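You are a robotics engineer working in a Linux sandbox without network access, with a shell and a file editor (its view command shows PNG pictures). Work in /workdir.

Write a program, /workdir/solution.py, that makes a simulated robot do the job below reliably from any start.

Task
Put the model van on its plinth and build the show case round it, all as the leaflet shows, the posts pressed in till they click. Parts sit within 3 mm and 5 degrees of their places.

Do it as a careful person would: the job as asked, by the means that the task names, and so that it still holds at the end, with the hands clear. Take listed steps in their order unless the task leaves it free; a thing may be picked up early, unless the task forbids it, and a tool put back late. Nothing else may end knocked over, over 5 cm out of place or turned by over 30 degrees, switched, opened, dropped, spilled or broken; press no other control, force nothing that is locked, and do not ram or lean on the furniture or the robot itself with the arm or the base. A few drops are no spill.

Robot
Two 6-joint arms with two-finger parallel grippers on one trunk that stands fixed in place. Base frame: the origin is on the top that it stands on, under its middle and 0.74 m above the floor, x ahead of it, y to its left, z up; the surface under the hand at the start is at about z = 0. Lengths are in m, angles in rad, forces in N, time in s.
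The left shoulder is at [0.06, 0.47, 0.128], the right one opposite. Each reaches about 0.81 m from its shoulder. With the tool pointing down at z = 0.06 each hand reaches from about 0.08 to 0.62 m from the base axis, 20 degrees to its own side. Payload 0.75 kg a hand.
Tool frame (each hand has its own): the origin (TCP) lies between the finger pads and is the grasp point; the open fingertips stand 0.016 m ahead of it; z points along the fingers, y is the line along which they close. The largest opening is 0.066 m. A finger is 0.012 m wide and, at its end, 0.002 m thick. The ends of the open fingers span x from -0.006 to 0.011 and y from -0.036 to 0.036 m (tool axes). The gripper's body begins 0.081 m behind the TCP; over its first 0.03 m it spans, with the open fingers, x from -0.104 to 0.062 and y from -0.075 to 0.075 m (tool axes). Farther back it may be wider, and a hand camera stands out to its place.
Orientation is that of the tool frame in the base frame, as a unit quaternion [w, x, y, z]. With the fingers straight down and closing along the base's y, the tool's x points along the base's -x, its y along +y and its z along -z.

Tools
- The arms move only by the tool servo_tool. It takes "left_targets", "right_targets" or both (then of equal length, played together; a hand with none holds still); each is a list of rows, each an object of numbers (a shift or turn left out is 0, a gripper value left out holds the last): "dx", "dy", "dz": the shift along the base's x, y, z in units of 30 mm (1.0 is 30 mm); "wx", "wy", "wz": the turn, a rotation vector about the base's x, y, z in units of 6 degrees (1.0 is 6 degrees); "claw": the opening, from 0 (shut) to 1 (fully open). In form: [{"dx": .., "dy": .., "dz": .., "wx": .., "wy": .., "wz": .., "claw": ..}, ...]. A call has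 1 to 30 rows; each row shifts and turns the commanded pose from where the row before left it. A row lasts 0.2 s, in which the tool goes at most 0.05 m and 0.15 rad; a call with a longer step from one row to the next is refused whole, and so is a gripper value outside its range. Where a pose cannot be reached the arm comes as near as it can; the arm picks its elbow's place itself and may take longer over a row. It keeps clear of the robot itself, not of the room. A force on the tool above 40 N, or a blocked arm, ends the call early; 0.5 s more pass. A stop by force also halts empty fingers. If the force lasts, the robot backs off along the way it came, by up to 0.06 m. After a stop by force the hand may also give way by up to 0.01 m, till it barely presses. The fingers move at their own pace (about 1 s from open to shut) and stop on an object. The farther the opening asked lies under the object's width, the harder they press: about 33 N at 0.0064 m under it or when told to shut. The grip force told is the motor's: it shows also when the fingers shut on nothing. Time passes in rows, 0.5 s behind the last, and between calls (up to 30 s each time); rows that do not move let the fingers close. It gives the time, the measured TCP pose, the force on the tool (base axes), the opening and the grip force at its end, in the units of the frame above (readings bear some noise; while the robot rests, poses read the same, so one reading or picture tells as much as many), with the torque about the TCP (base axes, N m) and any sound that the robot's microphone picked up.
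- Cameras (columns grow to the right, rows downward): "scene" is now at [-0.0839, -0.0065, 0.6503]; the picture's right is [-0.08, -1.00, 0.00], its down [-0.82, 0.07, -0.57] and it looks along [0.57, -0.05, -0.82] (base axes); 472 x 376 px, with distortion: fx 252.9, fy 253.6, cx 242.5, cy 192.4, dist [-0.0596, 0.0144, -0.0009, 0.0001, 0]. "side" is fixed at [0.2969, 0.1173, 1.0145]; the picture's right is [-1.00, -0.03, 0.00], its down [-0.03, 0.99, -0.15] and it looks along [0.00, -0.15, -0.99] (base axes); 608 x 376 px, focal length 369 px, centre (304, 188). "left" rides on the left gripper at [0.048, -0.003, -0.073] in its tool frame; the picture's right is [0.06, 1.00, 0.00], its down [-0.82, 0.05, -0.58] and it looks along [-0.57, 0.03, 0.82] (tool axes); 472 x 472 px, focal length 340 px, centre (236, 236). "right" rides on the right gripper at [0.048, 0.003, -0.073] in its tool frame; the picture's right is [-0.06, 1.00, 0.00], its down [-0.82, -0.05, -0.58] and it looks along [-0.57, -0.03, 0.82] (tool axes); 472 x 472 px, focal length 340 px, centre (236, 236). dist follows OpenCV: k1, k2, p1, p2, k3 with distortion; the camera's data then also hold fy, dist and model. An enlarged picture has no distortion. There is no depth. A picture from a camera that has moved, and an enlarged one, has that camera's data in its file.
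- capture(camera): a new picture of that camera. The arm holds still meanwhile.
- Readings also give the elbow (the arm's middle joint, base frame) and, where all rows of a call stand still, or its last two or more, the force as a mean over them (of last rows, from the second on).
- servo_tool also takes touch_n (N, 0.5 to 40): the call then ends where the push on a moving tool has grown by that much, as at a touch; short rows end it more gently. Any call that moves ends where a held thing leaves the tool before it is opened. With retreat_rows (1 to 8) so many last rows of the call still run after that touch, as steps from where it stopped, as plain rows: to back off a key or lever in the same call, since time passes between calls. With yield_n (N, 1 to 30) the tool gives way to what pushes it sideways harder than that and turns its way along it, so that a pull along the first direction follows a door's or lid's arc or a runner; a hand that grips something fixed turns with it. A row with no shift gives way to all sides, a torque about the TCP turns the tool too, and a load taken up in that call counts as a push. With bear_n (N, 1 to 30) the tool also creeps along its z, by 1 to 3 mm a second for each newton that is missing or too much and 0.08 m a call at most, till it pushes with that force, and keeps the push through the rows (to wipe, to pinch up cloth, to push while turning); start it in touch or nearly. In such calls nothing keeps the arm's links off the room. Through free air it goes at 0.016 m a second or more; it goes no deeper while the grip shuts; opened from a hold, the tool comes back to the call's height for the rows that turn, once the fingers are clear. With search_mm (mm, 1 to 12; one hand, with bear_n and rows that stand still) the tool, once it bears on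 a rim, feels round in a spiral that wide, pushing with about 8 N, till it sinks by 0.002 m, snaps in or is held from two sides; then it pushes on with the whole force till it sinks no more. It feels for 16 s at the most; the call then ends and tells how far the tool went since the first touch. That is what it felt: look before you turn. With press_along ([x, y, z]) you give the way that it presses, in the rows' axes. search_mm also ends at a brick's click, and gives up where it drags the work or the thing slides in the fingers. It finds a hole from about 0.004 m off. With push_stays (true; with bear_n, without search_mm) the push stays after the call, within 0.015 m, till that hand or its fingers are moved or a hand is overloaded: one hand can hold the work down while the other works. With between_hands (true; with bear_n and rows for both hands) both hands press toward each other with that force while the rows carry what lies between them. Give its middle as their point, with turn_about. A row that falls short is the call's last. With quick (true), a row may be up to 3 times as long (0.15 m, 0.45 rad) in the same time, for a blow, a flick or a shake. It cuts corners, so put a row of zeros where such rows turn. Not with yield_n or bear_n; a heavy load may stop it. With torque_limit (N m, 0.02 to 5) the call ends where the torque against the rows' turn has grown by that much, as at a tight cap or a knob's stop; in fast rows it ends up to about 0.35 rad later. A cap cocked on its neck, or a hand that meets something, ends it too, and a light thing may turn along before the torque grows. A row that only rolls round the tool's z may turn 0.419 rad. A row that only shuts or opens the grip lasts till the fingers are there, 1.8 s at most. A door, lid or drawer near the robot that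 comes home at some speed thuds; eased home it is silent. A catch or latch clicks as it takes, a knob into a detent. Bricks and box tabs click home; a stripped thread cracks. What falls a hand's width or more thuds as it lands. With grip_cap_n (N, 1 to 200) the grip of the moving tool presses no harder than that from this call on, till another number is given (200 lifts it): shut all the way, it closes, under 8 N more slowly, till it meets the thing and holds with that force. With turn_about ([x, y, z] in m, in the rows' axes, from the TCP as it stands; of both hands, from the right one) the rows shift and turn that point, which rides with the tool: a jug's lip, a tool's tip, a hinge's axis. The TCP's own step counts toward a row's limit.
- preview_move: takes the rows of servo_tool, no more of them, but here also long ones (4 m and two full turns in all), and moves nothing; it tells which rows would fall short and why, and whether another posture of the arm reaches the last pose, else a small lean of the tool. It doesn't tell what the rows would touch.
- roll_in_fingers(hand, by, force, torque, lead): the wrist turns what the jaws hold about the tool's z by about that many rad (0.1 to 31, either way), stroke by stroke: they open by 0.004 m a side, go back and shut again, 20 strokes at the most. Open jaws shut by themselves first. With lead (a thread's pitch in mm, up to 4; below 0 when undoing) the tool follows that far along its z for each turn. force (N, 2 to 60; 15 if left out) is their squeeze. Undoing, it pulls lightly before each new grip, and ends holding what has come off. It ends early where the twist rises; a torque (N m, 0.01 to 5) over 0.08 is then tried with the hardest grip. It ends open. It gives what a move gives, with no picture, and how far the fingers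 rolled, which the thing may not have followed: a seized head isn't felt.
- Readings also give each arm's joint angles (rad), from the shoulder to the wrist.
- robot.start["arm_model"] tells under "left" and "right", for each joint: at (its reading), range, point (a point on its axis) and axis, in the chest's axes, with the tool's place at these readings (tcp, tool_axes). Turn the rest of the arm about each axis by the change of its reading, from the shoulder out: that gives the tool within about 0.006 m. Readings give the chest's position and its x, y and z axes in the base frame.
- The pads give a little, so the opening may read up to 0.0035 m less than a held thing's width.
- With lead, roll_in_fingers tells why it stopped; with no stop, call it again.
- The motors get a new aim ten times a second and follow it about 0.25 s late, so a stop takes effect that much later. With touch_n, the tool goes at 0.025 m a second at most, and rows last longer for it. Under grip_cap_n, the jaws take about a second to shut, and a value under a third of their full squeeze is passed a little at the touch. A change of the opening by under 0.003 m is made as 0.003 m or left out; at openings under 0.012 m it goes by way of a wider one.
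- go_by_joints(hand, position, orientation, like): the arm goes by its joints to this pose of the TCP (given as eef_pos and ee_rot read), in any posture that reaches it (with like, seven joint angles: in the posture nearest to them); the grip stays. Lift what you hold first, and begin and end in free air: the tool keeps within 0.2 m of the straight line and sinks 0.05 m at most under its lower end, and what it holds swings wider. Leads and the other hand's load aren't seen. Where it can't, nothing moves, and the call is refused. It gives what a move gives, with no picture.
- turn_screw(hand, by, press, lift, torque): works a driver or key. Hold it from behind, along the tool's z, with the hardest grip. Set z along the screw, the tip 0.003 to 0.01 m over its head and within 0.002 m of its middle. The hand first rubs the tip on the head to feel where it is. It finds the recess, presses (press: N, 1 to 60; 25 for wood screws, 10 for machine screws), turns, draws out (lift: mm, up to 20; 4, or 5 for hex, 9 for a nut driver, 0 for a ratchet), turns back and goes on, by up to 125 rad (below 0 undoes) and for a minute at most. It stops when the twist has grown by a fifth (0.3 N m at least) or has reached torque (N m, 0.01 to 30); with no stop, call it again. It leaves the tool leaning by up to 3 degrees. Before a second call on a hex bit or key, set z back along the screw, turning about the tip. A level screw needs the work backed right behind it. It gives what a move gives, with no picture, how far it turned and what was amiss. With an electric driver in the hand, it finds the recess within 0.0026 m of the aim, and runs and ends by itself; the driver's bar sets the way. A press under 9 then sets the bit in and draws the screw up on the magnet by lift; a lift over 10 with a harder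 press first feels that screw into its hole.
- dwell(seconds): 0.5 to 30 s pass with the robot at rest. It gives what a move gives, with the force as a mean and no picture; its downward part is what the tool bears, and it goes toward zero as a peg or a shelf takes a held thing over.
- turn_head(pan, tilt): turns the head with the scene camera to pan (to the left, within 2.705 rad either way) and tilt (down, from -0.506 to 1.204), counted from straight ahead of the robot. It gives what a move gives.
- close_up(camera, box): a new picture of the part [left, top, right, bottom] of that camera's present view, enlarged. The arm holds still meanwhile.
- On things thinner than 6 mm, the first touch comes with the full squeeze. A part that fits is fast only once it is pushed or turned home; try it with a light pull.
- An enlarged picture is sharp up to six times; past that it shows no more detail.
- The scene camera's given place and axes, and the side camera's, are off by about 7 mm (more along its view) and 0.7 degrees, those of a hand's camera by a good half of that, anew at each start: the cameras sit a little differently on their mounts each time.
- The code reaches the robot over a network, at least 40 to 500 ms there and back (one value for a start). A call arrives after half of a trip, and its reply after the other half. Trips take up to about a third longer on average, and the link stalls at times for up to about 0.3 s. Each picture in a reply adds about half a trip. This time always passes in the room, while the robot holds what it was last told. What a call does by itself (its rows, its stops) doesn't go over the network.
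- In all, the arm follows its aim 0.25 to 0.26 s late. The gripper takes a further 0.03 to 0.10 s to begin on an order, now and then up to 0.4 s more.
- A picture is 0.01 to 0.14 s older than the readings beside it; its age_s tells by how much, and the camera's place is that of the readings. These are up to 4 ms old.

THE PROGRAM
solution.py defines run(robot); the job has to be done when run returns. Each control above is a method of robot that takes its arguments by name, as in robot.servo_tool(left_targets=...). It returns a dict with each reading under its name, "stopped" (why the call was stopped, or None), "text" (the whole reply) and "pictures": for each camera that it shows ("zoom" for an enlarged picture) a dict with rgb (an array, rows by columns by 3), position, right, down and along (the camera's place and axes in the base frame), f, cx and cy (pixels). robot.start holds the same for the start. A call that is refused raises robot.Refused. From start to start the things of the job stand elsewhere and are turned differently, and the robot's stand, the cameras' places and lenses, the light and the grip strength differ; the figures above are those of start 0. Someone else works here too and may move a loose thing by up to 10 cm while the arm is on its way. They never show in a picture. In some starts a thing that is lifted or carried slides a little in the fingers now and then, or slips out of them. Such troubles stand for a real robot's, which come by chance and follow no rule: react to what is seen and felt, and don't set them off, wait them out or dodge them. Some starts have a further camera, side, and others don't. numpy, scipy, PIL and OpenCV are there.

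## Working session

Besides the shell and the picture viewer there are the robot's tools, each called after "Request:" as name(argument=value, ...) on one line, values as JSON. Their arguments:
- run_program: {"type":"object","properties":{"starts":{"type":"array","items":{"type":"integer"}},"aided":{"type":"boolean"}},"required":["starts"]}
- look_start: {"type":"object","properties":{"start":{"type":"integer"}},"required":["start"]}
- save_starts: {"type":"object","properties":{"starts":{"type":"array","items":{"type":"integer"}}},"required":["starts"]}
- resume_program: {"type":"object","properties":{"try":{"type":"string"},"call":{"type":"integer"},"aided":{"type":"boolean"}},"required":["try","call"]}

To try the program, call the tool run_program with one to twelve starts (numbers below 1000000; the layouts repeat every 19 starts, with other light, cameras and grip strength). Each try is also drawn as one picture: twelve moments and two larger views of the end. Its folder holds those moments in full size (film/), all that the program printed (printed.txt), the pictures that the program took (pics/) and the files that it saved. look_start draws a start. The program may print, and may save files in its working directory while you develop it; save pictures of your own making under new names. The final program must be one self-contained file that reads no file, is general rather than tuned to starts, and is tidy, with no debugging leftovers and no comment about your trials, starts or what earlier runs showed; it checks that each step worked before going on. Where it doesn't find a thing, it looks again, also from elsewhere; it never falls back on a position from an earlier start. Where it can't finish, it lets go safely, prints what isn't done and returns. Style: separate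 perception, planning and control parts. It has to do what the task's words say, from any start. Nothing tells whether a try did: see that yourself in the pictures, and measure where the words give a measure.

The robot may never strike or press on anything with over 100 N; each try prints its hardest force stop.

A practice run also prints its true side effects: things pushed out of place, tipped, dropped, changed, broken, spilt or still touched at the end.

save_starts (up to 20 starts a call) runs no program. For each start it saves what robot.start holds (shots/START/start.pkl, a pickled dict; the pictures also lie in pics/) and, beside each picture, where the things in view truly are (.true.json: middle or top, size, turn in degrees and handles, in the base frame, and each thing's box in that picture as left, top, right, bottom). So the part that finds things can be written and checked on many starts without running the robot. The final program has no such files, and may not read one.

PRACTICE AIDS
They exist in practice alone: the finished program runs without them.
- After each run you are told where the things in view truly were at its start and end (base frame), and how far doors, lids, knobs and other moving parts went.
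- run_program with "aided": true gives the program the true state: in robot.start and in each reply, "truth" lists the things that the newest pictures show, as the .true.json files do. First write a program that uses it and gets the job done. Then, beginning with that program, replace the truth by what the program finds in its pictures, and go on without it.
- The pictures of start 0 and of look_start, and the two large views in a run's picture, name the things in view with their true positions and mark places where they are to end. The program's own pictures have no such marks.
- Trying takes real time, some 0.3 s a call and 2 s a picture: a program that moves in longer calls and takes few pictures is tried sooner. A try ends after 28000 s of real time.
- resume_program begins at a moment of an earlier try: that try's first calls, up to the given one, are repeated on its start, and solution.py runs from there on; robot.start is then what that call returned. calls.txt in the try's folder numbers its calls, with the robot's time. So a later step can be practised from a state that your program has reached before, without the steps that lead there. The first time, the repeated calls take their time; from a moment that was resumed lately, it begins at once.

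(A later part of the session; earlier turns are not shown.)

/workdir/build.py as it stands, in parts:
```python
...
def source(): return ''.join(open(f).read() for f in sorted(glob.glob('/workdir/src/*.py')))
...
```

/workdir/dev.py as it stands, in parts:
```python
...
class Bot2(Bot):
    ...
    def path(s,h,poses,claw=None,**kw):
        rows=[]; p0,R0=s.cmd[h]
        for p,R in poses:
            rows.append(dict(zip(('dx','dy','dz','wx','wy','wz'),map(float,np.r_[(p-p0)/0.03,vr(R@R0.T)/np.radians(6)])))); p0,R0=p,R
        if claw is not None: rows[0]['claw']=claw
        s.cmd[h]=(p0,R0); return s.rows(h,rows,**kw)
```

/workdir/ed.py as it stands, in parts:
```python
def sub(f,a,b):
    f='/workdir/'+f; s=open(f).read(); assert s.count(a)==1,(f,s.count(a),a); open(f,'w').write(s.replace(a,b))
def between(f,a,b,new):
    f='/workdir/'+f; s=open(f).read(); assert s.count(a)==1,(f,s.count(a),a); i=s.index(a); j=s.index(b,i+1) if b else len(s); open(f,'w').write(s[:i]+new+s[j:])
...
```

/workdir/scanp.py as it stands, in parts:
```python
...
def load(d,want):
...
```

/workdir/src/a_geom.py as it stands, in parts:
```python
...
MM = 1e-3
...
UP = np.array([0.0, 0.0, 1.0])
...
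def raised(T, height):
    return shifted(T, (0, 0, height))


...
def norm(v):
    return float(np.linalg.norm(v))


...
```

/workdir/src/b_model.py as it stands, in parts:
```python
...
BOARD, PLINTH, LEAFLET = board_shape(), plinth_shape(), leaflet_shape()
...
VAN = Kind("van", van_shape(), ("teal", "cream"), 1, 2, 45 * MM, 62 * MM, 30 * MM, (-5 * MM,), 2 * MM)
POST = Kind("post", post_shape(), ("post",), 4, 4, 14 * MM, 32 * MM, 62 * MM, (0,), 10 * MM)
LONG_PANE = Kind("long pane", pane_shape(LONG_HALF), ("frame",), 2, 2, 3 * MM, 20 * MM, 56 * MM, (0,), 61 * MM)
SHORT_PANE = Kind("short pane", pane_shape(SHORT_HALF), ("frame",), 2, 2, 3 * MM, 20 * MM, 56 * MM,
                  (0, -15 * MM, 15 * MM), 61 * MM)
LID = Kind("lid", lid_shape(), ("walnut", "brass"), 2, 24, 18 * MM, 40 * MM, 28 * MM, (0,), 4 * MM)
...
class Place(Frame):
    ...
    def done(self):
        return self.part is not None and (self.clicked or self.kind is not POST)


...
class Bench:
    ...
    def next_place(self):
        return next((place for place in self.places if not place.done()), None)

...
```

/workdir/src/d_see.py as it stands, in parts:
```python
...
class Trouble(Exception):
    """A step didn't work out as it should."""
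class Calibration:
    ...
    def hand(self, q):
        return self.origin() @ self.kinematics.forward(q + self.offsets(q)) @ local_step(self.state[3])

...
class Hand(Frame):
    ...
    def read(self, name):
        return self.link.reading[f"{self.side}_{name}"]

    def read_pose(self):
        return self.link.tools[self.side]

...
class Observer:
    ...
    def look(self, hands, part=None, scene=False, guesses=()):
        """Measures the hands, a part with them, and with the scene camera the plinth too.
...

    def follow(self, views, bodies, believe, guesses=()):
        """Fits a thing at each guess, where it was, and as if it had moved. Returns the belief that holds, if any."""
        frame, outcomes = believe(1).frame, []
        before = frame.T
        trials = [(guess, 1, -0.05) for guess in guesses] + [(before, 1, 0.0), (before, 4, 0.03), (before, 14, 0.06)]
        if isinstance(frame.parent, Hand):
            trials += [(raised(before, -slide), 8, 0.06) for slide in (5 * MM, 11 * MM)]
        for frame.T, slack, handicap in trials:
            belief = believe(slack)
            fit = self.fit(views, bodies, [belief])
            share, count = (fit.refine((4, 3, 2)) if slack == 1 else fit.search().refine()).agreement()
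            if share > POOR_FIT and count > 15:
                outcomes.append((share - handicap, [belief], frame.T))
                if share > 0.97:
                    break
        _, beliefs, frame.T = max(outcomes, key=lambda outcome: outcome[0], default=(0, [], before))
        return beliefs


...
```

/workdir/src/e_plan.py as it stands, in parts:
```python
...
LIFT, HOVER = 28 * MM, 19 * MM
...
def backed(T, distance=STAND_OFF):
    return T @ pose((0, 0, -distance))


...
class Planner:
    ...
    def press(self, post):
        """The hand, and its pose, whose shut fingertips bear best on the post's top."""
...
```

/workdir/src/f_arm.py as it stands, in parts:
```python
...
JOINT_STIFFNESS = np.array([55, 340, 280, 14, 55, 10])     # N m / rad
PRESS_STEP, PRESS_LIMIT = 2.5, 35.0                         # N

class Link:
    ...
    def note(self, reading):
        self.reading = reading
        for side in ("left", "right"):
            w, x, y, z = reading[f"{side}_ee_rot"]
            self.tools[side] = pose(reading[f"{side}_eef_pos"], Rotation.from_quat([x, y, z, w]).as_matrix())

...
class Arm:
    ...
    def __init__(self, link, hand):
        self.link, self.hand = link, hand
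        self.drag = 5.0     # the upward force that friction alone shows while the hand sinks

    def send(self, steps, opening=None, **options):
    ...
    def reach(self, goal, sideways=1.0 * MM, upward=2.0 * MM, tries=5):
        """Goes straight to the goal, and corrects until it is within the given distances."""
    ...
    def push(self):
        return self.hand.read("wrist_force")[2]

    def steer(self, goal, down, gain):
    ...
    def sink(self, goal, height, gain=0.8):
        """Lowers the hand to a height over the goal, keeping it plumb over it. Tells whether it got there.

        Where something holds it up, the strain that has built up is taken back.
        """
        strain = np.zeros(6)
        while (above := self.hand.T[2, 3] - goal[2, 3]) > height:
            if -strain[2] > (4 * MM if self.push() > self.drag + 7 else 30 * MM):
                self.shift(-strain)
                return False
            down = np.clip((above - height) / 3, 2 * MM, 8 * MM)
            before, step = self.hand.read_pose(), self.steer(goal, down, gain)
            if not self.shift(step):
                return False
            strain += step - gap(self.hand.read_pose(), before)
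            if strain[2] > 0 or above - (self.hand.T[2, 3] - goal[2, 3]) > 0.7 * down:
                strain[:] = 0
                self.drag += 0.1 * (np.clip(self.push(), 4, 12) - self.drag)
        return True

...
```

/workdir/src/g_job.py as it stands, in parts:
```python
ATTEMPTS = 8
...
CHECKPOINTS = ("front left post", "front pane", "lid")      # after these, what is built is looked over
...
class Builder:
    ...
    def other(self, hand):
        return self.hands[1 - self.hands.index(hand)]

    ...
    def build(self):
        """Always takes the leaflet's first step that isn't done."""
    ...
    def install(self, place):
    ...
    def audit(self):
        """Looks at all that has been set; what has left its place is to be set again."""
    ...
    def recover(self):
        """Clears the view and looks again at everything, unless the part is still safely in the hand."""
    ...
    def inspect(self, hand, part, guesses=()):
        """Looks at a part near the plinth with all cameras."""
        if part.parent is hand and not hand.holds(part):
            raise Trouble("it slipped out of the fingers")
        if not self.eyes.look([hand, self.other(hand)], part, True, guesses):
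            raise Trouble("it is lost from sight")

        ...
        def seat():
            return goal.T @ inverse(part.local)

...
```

```bash
cd /workdir && cat src/g_job.py; cat dbg.py x2.py build.py res.sh sm.sh ed.py
```

```text
ATTEMPTS = 8
BOARD_AHEAD = (0.34, 0, 0)      # roughly where the work lies, until the board is seen
CHECKPOINTS = ("front left post", "front pane", "lid")      # after these, what is built is looked over


def sits(part, place):
    """Whether a part is in its place; a post stands a little proud until it's pressed."""
    miss = gap(nearest_twin(part.kind, part.T, place.T), place.T)
    proud = 3.5 * MM if part.kind is POST else 2.2 * MM
    return norm(miss[:2]) < 2.5 * MM and abs(miss[2]) < proud and norm(miss[3:]) < 4 * DEG


class Builder:
    """Carries out the leaflet's steps, and checks each."""

    def __init__(self, robot):
        self.link, self.bench = Link(robot), Bench()
        self.hands = [Hand(self.link, side) for side in ("left", "right")]
        self.arms = {hand: Arm(self.link, hand) for hand in self.hands}
        self.eyes, self.planner = Observer(self.link, self.bench, self.hands), Planner(self.bench, self.hands)
        self.transfer = None    # the one under way

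    def other(self, hand):
        return self.hands[1 - self.hands.index(hand)]

    def survey(self):
        """Takes the hands out of the way and finds everything."""
        for hand, arm in self.arms.items():
            aside = shifted(self.planner.vantage(hand), BOARD_AHEAD)
            corners = [hand.kinematics.solve(T) for T in (hand.read_pose(), raised(hand.read_pose(), 30 * MM), aside)]
            arm.follow(joint_path(hand.kinematics, corners, 12 * MM))
        for pan, tilt in ((0, 0.9), (0.15, 1.0), (-0.15, 0.8)):
            self.link.call("turn_head", pan=pan, tilt=tilt)
            self.link.call("dwell", seconds=1.5)
            if self.eyes.find_board():
                break
        else:
            raise Trouble("the board wasn't found")
        self.eyes.find_leaflet()
        for kind in (VAN, LID):
            self.eyes.find(kind)
        for hand in self.hands:
            self.eyes.find_fingers(hand)
            self.eyes.look([hand])

    def build(self):
        """Always takes the leaflet's first step that isn't done."""
        attempts = collections.Counter()
        while place := self.bench.next_place():
            attempts[place] += 1
            if attempts[place] > ATTEMPTS:
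                raise Trouble(f"the {place.name} couldn't be set")
            try:
                if place.part is None:
                    self.install(place)
                if place.part and not place.done():
                    self.press(place)
                if place.done() and place.name in CHECKPOINTS:
                    self.audit()
            except Trouble as trouble:
                print(f"{place.name}: {trouble}; looking again")
                self.recover()

    def install(self, place):
        if not (self.transfer or self.claim(place)):
            if not self.bench.loose(place.kind):
                self.search(place.kind)
            self.transfer = self.planner.step(self.bench.loose(place.kind), place)
            self.pick(self.transfer)
        if self.transfer:
            hand, part, goal, clicks = self.transfer.hand, self.transfer.part, self.transfer.goal, self.link.clicks
            self.put(hand, part, goal)
            self.release(hand, part, goal)
            if goal.parent and not self.claim(place):
                raise Trouble("it doesn't sit right")
            self.transfer, place.clicked = None, self.link.clicks > clicks

    def claim(self, place):
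        """Counts a part that sits in the place as set."""
        for part in self.bench.loose(place.kind):
            if sits(part, place):
                part.attach(self.bench.plinth)
                part.installed, place.part = True, part
        return place.part is not None

    def audit(self):
        """Looks at all that has been set; what has left its place is to be set again."""
        for hand in self.hands:
            self.park(hand)
        lid = self.bench.places[-1]
        for place in [lid] if lid.part else self.bench.places:
            part = place.part
            if part and not (place.kind is POST and place.clicked):
                if not any(self.eyes.look(hands, part, True, [nearest_twin(part.kind, place.T, part.T)])
                           and sits(part, place) for hands in (self.hands, self.hands[::-1])):
                    part.installed, place.part = False, None

    def search(self, kind):
        if not any(self.eyes.find(kind, name) for name in ("scene", "left", "right")):
            raise Trouble(f"no {kind.name} is in sight")

    def recover(self):
        """Clears the view and looks again at everything, unless the part is still safely in the hand."""
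        transfer = self.transfer
        if transfer and transfer.hand.holds(transfer.part):
            return self.arms[transfer.hand].rise(LIFT)
        self.transfer = None
        if transfer:
            transfer.part.attach(None)
        for hand, arm in self.arms.items():
            if not self.parked(hand):
                arm.set_fingers(max(hand.read("opening"), transfer.part.kind.opening if transfer else 0))
                arm.rise(40 * MM)
                self.park(hand)
        if transfer and not self.eyes.look(self.hands, transfer.part, True, [transfer.start, transfer.goal.T]):
            self.bench.parts.remove(transfer.part)
            self.eyes.find(transfer.part.kind)
        self.audit()

    def travel(self, hand, goal, opening=None, load=None):
        width = hand.read("opening") if opening is None else opening
        self.arms[hand].follow(self.planner.route(hand.update(), goal, width, load), opening)

    def parked(self, hand):
        return effort(hand.update().T, self.planner.vantage(hand)) < 45 * MM

    def park(self, hand):
        if not self.parked(hand):
            self.travel(hand, self.planner.vantage(hand), FULL_OPENING)

    def inspect(self, hand, part, guesses=()):
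        """Looks at a part near the plinth with all cameras."""
        if part.parent is hand and not hand.holds(part):
            raise Trouble("it slipped out of the fingers")
        if not self.eyes.look([hand, self.other(hand)], part, True, guesses):
            raise Trouble("it is lost from sight")

    def pick(self, transfer):
        hand, part, grip = transfer.hand, transfer.part, transfer.grip
        arm, kind = self.arms[hand], part.kind

        def sight():
            if not self.eyes.look([hand], part):
                raise Trouble("it isn't where it was")

        self.park(self.other(hand))
        self.travel(hand, raised(backed(part.T @ grip), 15 * MM), kind.opening)
        sight()
        arm.reach(raised(part.T @ grip, 36 * MM), sideways=2 * MM, upward=6 * MM)
        sight()
        if not arm.sink(part.T @ grip, 1 * MM) and gap(hand.T, part.T @ grip)[2] > 5 * MM:
            raise Trouble("the fingers met something")
        arm.set_fingers(0)
        part.attach(hand)
        part.grip = grip
        if not hand.holds(part):
            raise Trouble("it wasn't gripped")
        part.local = part.between_pads()
        arm.rise(LIFT)

    def put(self, hand, part, goal):
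        """Lowers the part into its place stage by stage; where it catches, it's drawn out for another go."""
        arm, depth = self.arms[hand], part.kind.depth

        def seat():
            return goal.T @ inverse(part.local)

        def lowered(height, gain):
            arm.sink(seat(), height, gain)
            self.inspect(hand, part)
            miss = gap(part.T, goal.T)
            return height > depth or (norm(miss[:2]) < 3 * MM and norm(miss[3:]) < 3.5 * DEG
                                      and miss[2] < height + np.clip(depth / 3, 1.8 * MM, 6 * MM))

        stages = [(depth + 5 * MM, 0.8)] + [(depth - 9 * MM, 0.8)] * (depth > 20 * MM)
        stages.append((3 * MM if part.kind is POST else 0.7 * MM, 0.6))
        self.travel(hand, raised(seat(), depth + HOVER), load=part)
        for _ in range(3):
            self.inspect(hand, part)
            if all(lowered(*stage) for stage in stages):
                return
            arm.rise(depth + HOVER + goal.T[2, 3] - part.corners()[:, 2].min())
        raise Trouble("it won't go in")

    def release(self, hand, part, goal):
        part.attach(None)
        self.arms[hand].set_fingers(part.kind.opening)
        self.arms[hand].rise(40 * MM)
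        self.inspect(hand, part, [goal.T])

    def press(self, place):
        """Bears on the post's top with the shut fingertips, harder and harder, until it clicks."""
        post, clicks = place.part, self.link.clicks
        hand, T = self.planner.press(post)
        arm = self.arms[hand]
        self.park(self.other(hand))
        self.travel(hand, raised(T, 30 * MM), 0)
        for height in (8 * MM, -8 * MM):
            self.inspect(hand, post)
            arm.sink(T, height)
        arm.bear(T, apply(inverse(T), apply(post.T, (0, 0, POST_HEIGHT * MM))))
        place.clicked = self.link.clicks > clicks
        arm.rise(25 * MM)
        self.inspect(hand, post)

    def withdraw(self):
        """Puts back what a hand still holds, and takes the hands clear."""
        transfer = self.transfer
        if transfer and transfer.hand.holds(transfer.part):
            with contextlib.suppress(Trouble):
                self.put(transfer.hand, transfer.part, Frame(transfer.start))
            self.arms[transfer.hand].set_fingers(transfer.part.kind.opening)
            self.arms[transfer.hand].rise(40 * MM)
        for hand in self.hands:
            self.park(hand)


def run(robot):
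    builder = Builder(robot)
    try:
        builder.survey()
        builder.build()
    except Trouble as trouble:
        print(f"Giving up: {trouble}.")
        with contextlib.suppress(Trouble):
            builder.withdraw()
    left = [place.name for place in builder.bench.places if not place.done()]
    print(f"Not done: {', '.join(left)}." if left else "The show case is built.")
# development hooks (never part of the final file)
import time,pickle,os
np.set_printoptions(suppress=True,precision=2,linewidth=220)
LOG=open('o.txt','w',buffering=1) if os.getcwd()!='/workdir' else None
import re
def log(*a): print(re.sub(r'\[ ','[',re.sub(' +',' ',' '.join(map(str,a)))).replace('. ',' ').replace('.]',']').replace('-0 ','0 ').replace(' ]',']'),file=LOG)
def mmdeg(g): return g/spread(MM,DEG)
def draw(e,sc=1):
    im=(255*(e.view.rgb[:,:,::-1].clip(0,255)/255)**0.7).astype(np.uint8); im=cv2.resize(im,None,fx=sc,fy=sc,interpolation=cv2.INTER_CUBIC)
    for p,m,q in zip(e.pixel,e.misses(),e.quality):
        c=(0,255,0) if abs(m)<0.6 else (0,255,255) if abs(m)<1.3 else (0,0,255)
        if q<0.1: c=(255,0,255)
        cv2.circle(im,tuple(np.round(((p+0.5)*sc-0.5)*16).astype(int)),8*sc,c,-1,shift=4)
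    return im
def sheet(edges,sc=1):
    ims=[draw(e,sc) for e in edges]; return np.hstack([np.pad(i,((0,472*sc-i.shape[0]),(0,0),(0,0))) for i in ims])
FITS=[]
_refine=Fit.refine
def refine(self,*a,**k):
    r=_refine(self,*a,**k); FITS.append(self); del FITS[:-12]; return r
Fit.refine=refine
NLOOK=[0]
def snap(tag):
    NLOOK[0]+=1
    if FITS and FITS[-1].edges: cv2.imwrite(f'L{NLOOK[0]:03d}_{tag}.jpg',sheet(FITS[-1].edges),[cv2.IMWRITE_JPEG_QUALITY,92])
    return NLOOK[0]
def ags(): return ' '.join(('%.2f/%d'%f.agreement()).lstrip('0') for f in FITS if f.edges)
def wrap(name):
    old=getattr(Observer,name)
    def new(self,*a,**k):
        FITS.clear(); t=time.process_time(); r=old(self,*a,**k)
        x=(self.bench.parts[-1].T if r else pose()) if name=='find' else self.bench.fixtures[-1].T if name=='find_leaflet' else a[0].camera.local if name=='find_fingers' else self.hands[0].calibration.base
        log(f'#{snap(name)}',name,getattr(a[0],'name','') if a else '',r,ags(),mmdeg(gap(x,pose())),'%.1fs'%(time.process_time()-t)); return r
    setattr(Observer,name,new)
for n in('find','find_leaflet','find_board','find_fingers'): wrap(n)
PICS=[]; LOOKS=open('looks.pkl','wb') if LOG else None
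_picture=Link.picture
def picture(self,*a): r=_picture(self,*a); PICS.append(r); return r
Link.picture=picture
_look=Observer.look
Link.settle=lambda self:None
def look(self,hands,part=None,*a,**k):
    FITS.clear(); t=time.process_time(); self.link.call('dwell',seconds=0.6); H=[h.update().T for h in hands]; P=part.local if part else None
    st=pickle.dumps(state(self)); pics=PICS[:]=[]
    r=_look(self,hands,part,*a,**k)
    if LOG: pickle.dump(dict(id=NLOOK[0]+1,state=st,hands=[h.side for h in hands],part=part and self.bench.parts.index(part),a=a,k=k,pics=PICS[:],start=NLOOK[0]<0),LOOKS); LOOKS.flush()
    s=f"#{snap((part.name if part else 'hand').replace(' ',''))} look t={self.link.reading['t']:.0f} {r} [{ags()}] "+' '.join(h.side[0]+str(mmdeg(gap(h.T,T)).round(1)) for h,T in zip(hands[:1],H))+(f" pl{mmdeg(gap(self.bench.plinth.T,pose()))[[0,1,5]].round(1)}" if k.get('scene') or a[:1]==(True,) else '')
    if part: s+=f" part{mmdeg(gap(part.local,P)).round(1)}"+(f" off{mmdeg(gap(WATCH[0].T,WATCH[1].T)).round(1)}" if WATCH else '')
    log(s); return r
Observer.look=look
_call=Link.call
def call(self,name,**a):
    r=_call(self,name,**a)
    extra=[l for l in r['text'].split('\n') if l and not l.startswith(('t:','left_','right_','chest','head','left joints','right joints','stops so far','stopped in'))] if name not in('close_up','capture') else []
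    if extra or r['stopped']: log('   !!',name,'t=%.0f'%r['t'],r['stopped'],[e[:200] for e in extra])
    return r
Link.call=call
class Recorder:
    def __init__(s,robot):
        s.robot=robot; s.start=robot.start; s.Refused=robot.Refused; s.f=open('rec.pkl','wb'); pickle.dump(robot.start,s.f)
    def __getattr__(s,name):
        def f(**a):
            r=getattr(s.robot,name)(**a); NCALL[0]+=1; pickle.dump((name,a,r),s.f); s.f.flush(); return r
        return f
def recorded(robot): return robot if getattr(type(robot),'replaying',False) else Recorder(robot)

LINK=[None]; NCALL=[0]; TRACE=[True]
_send=Arm.send
def send(self,steps,opening=None,**o):
    before=self.hand.update().T; r=_send(self,steps,opening,**o); tot=np.sum(steps,0); h=self.hand
    if TRACE[0]: log(f"  c{NCALL[0]} {h.side[0]} n{len(steps)} cmd{mmdeg(tot).round(1)} did{mmdeg(gap(h.T,before)).round(1)} F{np.array(h.read('wrist_force')).round(0)} op{h.read('opening')*1e3:.1f}",o or '',(f"off{mmdeg(gap(WATCH[0].T,WATCH[1].T)).round(1)}" if WATCH else ''))
    return r
Arm.send=send
WATCH=[]
def state(e):
    B=e.bench
    return dict(n=NCALL[0],scene=e.cameras['scene'].T,tools=dict(e.link.tools),reading={k:v for k,v in e.link.reading.items() if k!='pictures'},
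        hands=[(h.camera.local,{k:v for k,v in vars(h.calibration).items() if k!='kinematics'}) for h in e.hands],
        leaflet=[f.T for f in B.fixtures[2:]],plinth=B.plinth.T,places=[p.part and B.parts.index(p.part) for p in B.places],extra=[{k:v for k,v in vars(p).items() if isinstance(v,bool)} for p in B.places],
        parts=[(p.kind.name,p.local,p.installed,p.parent and getattr(p.parent,'side','plinth'),p.grip) for p in B.parts])
def restore(b,st):
    b.eyes.cameras['scene'].local=st['scene']
    for h,(c,v) in zip(b.hands,st['hands']): h.camera.local=c; vars(h.calibration).update(v); h.update()
    b.bench.fixtures[2:]=[Body('leaflet',LEAFLET,T) for T in st['leaflet']]; b.bench.parts=[]; b.bench.plinth.local=st['plinth']
    for name,T,inst,par,*grip in st['parts']:
        p=Part({k.name:k for _,k,_ in LEAFLET_ORDER}[name],T); p.installed=inst; p.grip=grip[0] if grip else inverse(T); p.parent={'plinth':b.bench.plinth,**{h.side:h for h in b.hands}}.get(par); b.bench.parts.append(p)
    for p,k,e in zip(b.bench.places,st['places'],st['extra']): p.part=None if k is None else b.bench.parts[k]; vars(p).update(e)
def save(b,tag): pickle.dump(state(b.eyes),open(f'state_{NCALL[0]}.pkl','wb')); log('== saved',tag,'at call',NCALL[0])
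def load(robot,run_dir,n):
    st=pickle.load(open(f'/workdir/runs/{run_dir}/state_{n}.pkl','rb')); NCALL[0]=n
    robot.start=pickle.load(open(f'/workdir/runs/{run_dir}/rec.pkl','rb')); b=Builder(robot)
    if isinstance(robot,Recorder): robot.f.seek(0); robot.f.truncate(); pickle.dump(robot.start,robot.f)
    b.link.call('dwell',seconds=0.5); restore(b,st); return b
def hook(name,before=None,after=None):
    old=getattr(Builder,name)
    def new(self,*a,**k):
        if before: before(self,*a,**k)
        try: r=old(self,*a,**k)
        except Trouble as e: log('TROUBLE in',name,e); raise
        if after: after(self,r,*a,**k)
        return r
    setattr(Builder,name,new)
def _pick(b,tr): WATCH.clear(); log('PICK',tr.part.name,tr.hand.side,'cost %.1f'%tr.cost,'from',(tr.part.T[:3,3]*1e3).round(),'toolz',(tr.goal.T@tr.grip)[:3,2])
def _put(b,h,part,goal,*a,**k): WATCH[:]=[part,goal]
def _press(b,place): WATCH[:]=[place.part,Frame(nearest_twin(POST,place.T,place.part.T))]; log('PRESS',place.name)
def _end(b,r,place):
    if WATCH: log('END',place.name,place.done(),'t=%.0f'%b.link.reading['t'],mmdeg(gap(WATCH[0].T,WATCH[1].T)).round(1)); WATCH.clear(); save(b,'done')
hook('survey',after=lambda b,r:save(b,'survey')); hook('pick',_pick); hook('put',_put); hook('install',after=_end); hook('press',_press,_end); hook('audit',lambda b:(WATCH.clear(),log('AUDIT')),lambda b,r:save(b,'audit')); hook('recover',lambda b:(WATCH.clear(),log('RECOVER')))
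_run=run
def run(robot): _run(recorded(robot))
exec(open('/workdir/dbg.py').read())
import glob,sys
def source(): return ''.join(open(f).read() for f in sorted(glob.glob('/workdir/src/*.py')))
if __name__=='__main__':
    s=source()
    if len(sys.argv)>1: s+='\n\n'+open(sys.argv[1]).read()
    open('/workdir/solution.py','w').write(s); compile(s,'solution.py','exec'); print(len(s.split('\n')),'lines')
#!/bin/bash
# res.sh RUN CALL : builds a solution.py that resumes from a saved state
cat > /tmp/res.py <<EOF
exec(open('/workdir/dbg.py').read())
def run(robot):
    b=load(recorded(robot),'$1',$2)
    ${3:-b.build()}
EOF
python build.py /tmp/res.py
#!/bin/bash
# sm.sh DIR : short summary of a try
grep -E '^(PICK|END|PRESS|TROUBLE in (pick|put|press|audit|recover|hand)|RECO|AUDIT| !!|#[0-9]+ find )' runs/$1/o.txt | sed -E 's/; the commanded pose is now the measured one//; s/ toolz.*//; s/servo_tool //' | cut -c1-${2:-130}
def sub(f,a,b):
    f='/workdir/'+f; s=open(f).read(); assert s.count(a)==1,(f,s.count(a),a); open(f,'w').write(s.replace(a,b))
def between(f,a,b,new):
    f='/workdir/'+f; s=open(f).read(); assert s.count(a)==1,(f,s.count(a),a); i=s.index(a); j=s.index(b,i+1) if b else len(s); open(f,'w').write(s[:i]+new+s[j:])
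A,B,C,D,E,F,J=('src/'+n+'.py' for n in 'a_geom b_model c_track d_see e_plan f_arm g_job'.split())
```

```bash
cd /workdir && cp -r src src_v21 && cat > /tmp/e1.py <<'EOF'
from ed import *
# 1. trial lists by kind
between(D,'    def follow(self, views, bodies, believe, guesses=()):','        for frame.T, slack, handicap in trials:','''    def follow(self, views, bodies, believe, guesses=()):
        """Fits a thing at each guess, where it was, and as if it had moved. Returns the belief that holds, if any."""
        frame, outcomes = believe(1).frame, []
        before, held = frame.T, isinstance(frame.parent, Hand)
        trials = [(guess, 1, -0.05) for guess in guesses] + [(before, 1, 0.0), (before, 4, 0.03)]
        if held or frame.shape in (PLINTH, VAN.shape, LID.shape):
            trials.append((before, 14, 0.06))
        if held:
            trials += [(raised(before, -slide), 8, 0.06) for slide in (5 * MM, 11 * MM)]
''')
sub(J,'''            if not self.eyes.look([hand], part):
                raise Trouble("it isn't where it was")''','''            if not (self.eyes.look([hand], part) or self.eyes.look([hand, self.other(hand)], part, True)):
                raise Trouble("it isn't where it was")''')
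# 2. push
sub(F,'''        self.link, self.hand = link, hand
        self.drag = 5.0     # the upward force that friction alone shows while the hand sinks
''','''        self.link, self.hand = link, hand
''')
sub(F,'''        return self.hand.read("wrist_force")[2]
''','''        """The upward force on the hand, reckoned from the shoulder's torque, in which friction is steadiest."""
        kinematics = self.hand.kinematics
        lever = backed(self.hand.read_pose(), kinematics.lengths[2])[:3, 3] - kinematics.shoulder
        torque = np.cross(lever, self.hand.read("wrist_force")) + self.hand.read("torque")
        return np.cross(lever, UP) @ torque / norm(lever[:2]) ** 2
''')
sub(F,'self.push() > self.drag + 7','self.push() > TOUCH')
sub(F,'''                self.drag += 0.1 * (np.clip(self.push(), 4, 12) - self.drag)
''','')
sub(F,'PRESS_STEP, PRESS_LIMIT = 2.5, 35.0                         # N','TOUCH, PRESS_STEP, PRESS_LIMIT = 8.5, 2.5, 38.0             # N')
# 3. reach after the hover look
sub(J,'''            self.inspect(hand, part)
            if all(lowered''','''            self.inspect(hand, part)
            arm.reach(raised(seat(), depth + HOVER), sideways=2 * MM, upward=6 * MM)
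            if all(lowered''')
# 4. deeper grips
sub(B,'14 * MM, 32 * MM, 62 * MM','14 * MM, 30 * MM, 59 * MM')
sub(B,'3 * MM, 20 * MM, 56 * MM, (0,), 61','3 * MM, 16 * MM, 49 * MM, (0,), 61')
sub(B,'3 * MM, 20 * MM, 56 * MM,\n','3 * MM, 16 * MM, 49 * MM,\n')
# 6. recover inside the try
between(J,'    def build(self):','    def install(self, place):','''    def build(self):
        """Always takes the leaflet's first step that isn't done; after trouble it first looks at everything again."""
        attempts, troubled = collections.Counter(), False
        while place := self.bench.next_place():
            attempts[place] += 1
            if attempts[place] > ATTEMPTS:
                raise Trouble(f"the {place.name} couldn't be set")
            try:
                if troubled:
                    self.recover()
                else:
                    self.advance(place)
                troubled = False
            except Trouble as trouble:
                print(f"{place.name}: {trouble}; looking again")
                troubled = True

    def advance(self, place):
        if place.part is None:
            self.install(place)
        if place.part and not place.done():
            self.press(place)
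        if place.done() and place.name in CHECKPOINTS:
            self.audit()

''')
sub(J,'ATTEMPTS = 8','ATTEMPTS = 12')
EOF
python /tmp/e1.py 2>&1 || PYTHONPATH=/workdir python /tmp/e1.py; python build.py x2.py; cat fr.py | head -50; cat scanp.py; cat t3.py
```

```text
1736 lines
import sys,os,pickle,build,numpy as np
G={'__name__':'s'}; exec(build.source(),G)
np.set_printoptions(suppress=True,precision=2,linewidth=200)
def moves(d):
    f=open(f'/workdir/runs/{d}/rec.pkl','rb'); start=pickle.load(f)
    K={s:G['Kinematics'](start['arm_model'][s],np.array(start['chest position'])) for s in('left','right')}
    def rd(r,s):
        w,x,y,z=r[f'{s}_ee_rot']; T=G['pose'](r[f'{s}_eef_pos'],G['Rotation'].from_quat([x,y,z,w]).as_matrix()); q=K[s].solve(T)
        J=K[s].jacobian(q); F=np.array(r[f'{s}_wrist_force']); M=np.array(r[f'{s}_torque'])
        return T,q,-J.T@np.r_[F,M+np.cross(-T[:3,2]*K[s].lengths[2],F)]
    cmd={s:rd(start,s)[0] for s in K}; last=start; n=0; out=[]
    while True:
        try: name,a,r=pickle.load(f)
        except EOFError: break
        n+=1
        if name=='close_up': continue
        if name=='servo_tool':
            for s in K:
                if f'{s}_targets' in a:
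                    c0=K[s].solve(cmd[s])
                    for row in a[f'{s}_targets']: cmd[s]=G['nudged'](cmd[s],np.array([row[k] for k in('dx','dy','dz','wx','wy','wz')])*G['ROW_UNITS'])
                    T0,q0,t0=rd(last,s); T1,q1,t1=rd(r,s)
                    out.append(dict(n=n,s=s,rows=len(a[f'{s}_targets']),c0=c0,c1=K[s].solve(cmd[s]),q0=q0,q1=q1,t0=t0,t1=t1,stop=r['stopped'],J=K[s].jacobian(q1),op=r[f'{s}_opening'],claw='claw' in a[f'{s}_targets'][0]))
                    if r['stopped']: cmd[s]=T1
        last=r
    return out
if __name__=='__main__':
    import matplotlib; matplotlib.use('Agg'); import matplotlib.pyplot as P
    fig,ax=P.subplots(3,6,figsize=(19,10))
    for i,(d,s) in enumerate((('021_start5','right'),('021_start5','left'),('021_start8','right'))):
        M=[m for m in moves(d) if m['s']==s]
        dq=np.array([m['q1']-m['q0'] for m in M]); t=np.array([m['t1'] for m in M]); q=np.array([m['q1'] for m in M])
        for j in range(6):
            ax[i,j].scatter(np.arcsinh(dq[:,j]/0.002),t[:,j],s=5,c=q[:,1]); ax[i,j].grid()
    P.tight_layout(); P.savefig('pics/a.png',dpi=90)
import sys,os,pickle,build,itertools
os.makedirs('/workdir/lk',exist_ok=True); os.chdir('/workdir/lk')
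G={'__name__':'s'}; exec(build.source()+open('/workdir/dbg.py').read(),G)
import numpy as np,cv2
def load(d,want):
    start=pickle.load(open(d+'/rec.pkl','rb'))
    class R:
        Refused=Exception
        def dwell(s,seconds): return b.link.reading
        def close_up(s,camera,box): return {'pictures':{'zoom':s.pics.pop(0)},'text':''}
    R.start=start; f=open(d+'/looks.pkl','rb')
    while True:
        try: L=pickle.load(f)
        except EOFError: return
        st=pickle.loads(L['state'])
        if L['part'] is None or not want(L,st): continue
        r=R(); b=G['Builder'](r)
        b.link.reading=st['reading']; b.link.tools=st['tools']; G['restore'](b,st); r.pics=list(L['pics'])
        H={h.side:h for h in b.hands}; p=b.bench.parts[L['part']]
        b.eyes.look([H[s] for s in L['hands']],p,*L['a'],**L['k'])
        yield L,b,p,G['FITS'][-1].views
def shape(half,h,w,t,H=60.4):
    bars=(((-half,half),(0,h)),((-half,half),(H-h,H)),((-half,w-half),(0,H)),((half-w,half),(0,H)))
    return G['Shape']([G['Solid'](G['block']((-t,t),ys,zs),'frame','frame side') for ys,zs in bars],[G['slab'](0,0,1.5,half,(0,H))])
if __name__=='__main__':
  for run in ('021_start5','021_start0'):
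    for L,b,p,views in load('/workdir/runs/'+run,lambda L,st:'pane' in st['parts'][L['part']][0] and st['parts'][L['part']][3] in('left','right') and L['id']<90):
        half=75.4 if 'long' in p.name else 40.4; T=p.T; out=[]
        for h in (2.4,2.8,3.2,3.6,4.2):
            p.shape=shape(half,h,h,1.47); p.T=T
            fit=b.eyes.fit(views,[p],[G['part_belief'](p,1)]).refine((4,3,2)); out.append('%.2f/%d'%fit.agreement())
        print(run,L['id'],p.name,*out)
from scanp import *
rows=[]
for run,k in eval(sys.argv[1]):
  for L,b,p,views in load('/workdir/runs/'+run,lambda L,st:L['id']==k):
    fit=b.eyes.fit(views,[p],[G['part_belief'](p,14)]).refine((3,2)); print(fit.agreement(),np.sqrt(np.diag(fit.covariance))/G['spread'](1e-3,np.pi/180))
    ims=[]
    for e in fit.edges:
        im=G['draw'](e,2); c=np.clip(e.view.project(p.middle())*2-(150,230),0,e.view.size*2-(300,460)).astype(int); ims.append(im[c[1]:c[1]+460,c[0]:c[0]+300])
    rows.append(np.hstack(ims+[ims[0]*0]*(3-len(ims))))
cv2.imwrite('/workdir/pics/a.png',np.vstack([np.hstack(rows[i:i+2]) for i in range(0,len(rows),2)]))
```

```bash
cd /workdir && cat t1.py; nproc; cat > /tmp/p.py <<'EOF'
import sys,pickle,numpy as np
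sys.path.insert(0,'/workdir'); import build
G={'__name__':'s'}; exec(build.source(),G)
f=open('/workdir/runs/021_start0/rec.pkl','rb'); start=pickle.load(f)
class R: pass
R.start=start; b=G['Builder'](R()); prev=None; out=[]; free=[]
while True:
    try: name,a,r=pickle.load(f)
    except EOFError: break
    if name!='servo_tool': continue
    side='left' if 'left_targets' in a else 'right'
    h=[h for h in b.hands if h.side==side][0]
    z0=b.link.tools[side][2,3]
    b.link.note(r); p=b.arms[h].push()
    if 'snap' in r['text']: out.append((round(prev,1),round(p,1)))
    if z0-b.link.tools[side][2,3]>0.0015 and len(a[side+'_targets'])==1: free.append(p)
    prev=p
print(out, np.percentile(free,[5,25,50,75,95]).round(1))
EOF
python /tmp/p.py
```

```text
from scanp import *
for L,b,p,views in load('/workdir/runs/021_start8',lambda L,st:L['id'] in (17,18,19,21)):
    T=p.T; print('#',L['id'],'drift',G['mmdeg'](p.drift()))
    for dz in (0,-3,-6,-8,-10,-12,-15,5,10):
        p.T=T@G['pose']((0,0,dz*1e-3))
        fit=b.eyes.fit(views,[p],[G['part_belief'](p,4)]).refine((4,3,2))
        sc=[]
        for e in fit.edges:
            ok=(e.quality>0.1)*(np.abs(e.misses())<1+0.2e-3*e.view.f/e.seen[:,2]); _,line,cnt=np.unique(e.line,return_inverse=True,return_counts=True)
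            w=e.weight/np.sqrt(cnt[line]+3); sc.append(((w*ok).sum(),w.sum()))
        sc=np.sum(sc,0)
        print(dz,'%.2f/%d'%fit.agreement(),'%.2f'%(sc[0]/sc[1]),G['mmdeg'](G['gap'](p.T,T)))
2
[(np.float64(15.7), np.float64(18.0)), (np.float64(21.4), np.float64(20.8)), (np.float64(22.3), np.float64(24.4)), (np.float64(25.9), np.float64(23.9))] [-7.3  1.8  3.1  3.7  4.4]
```

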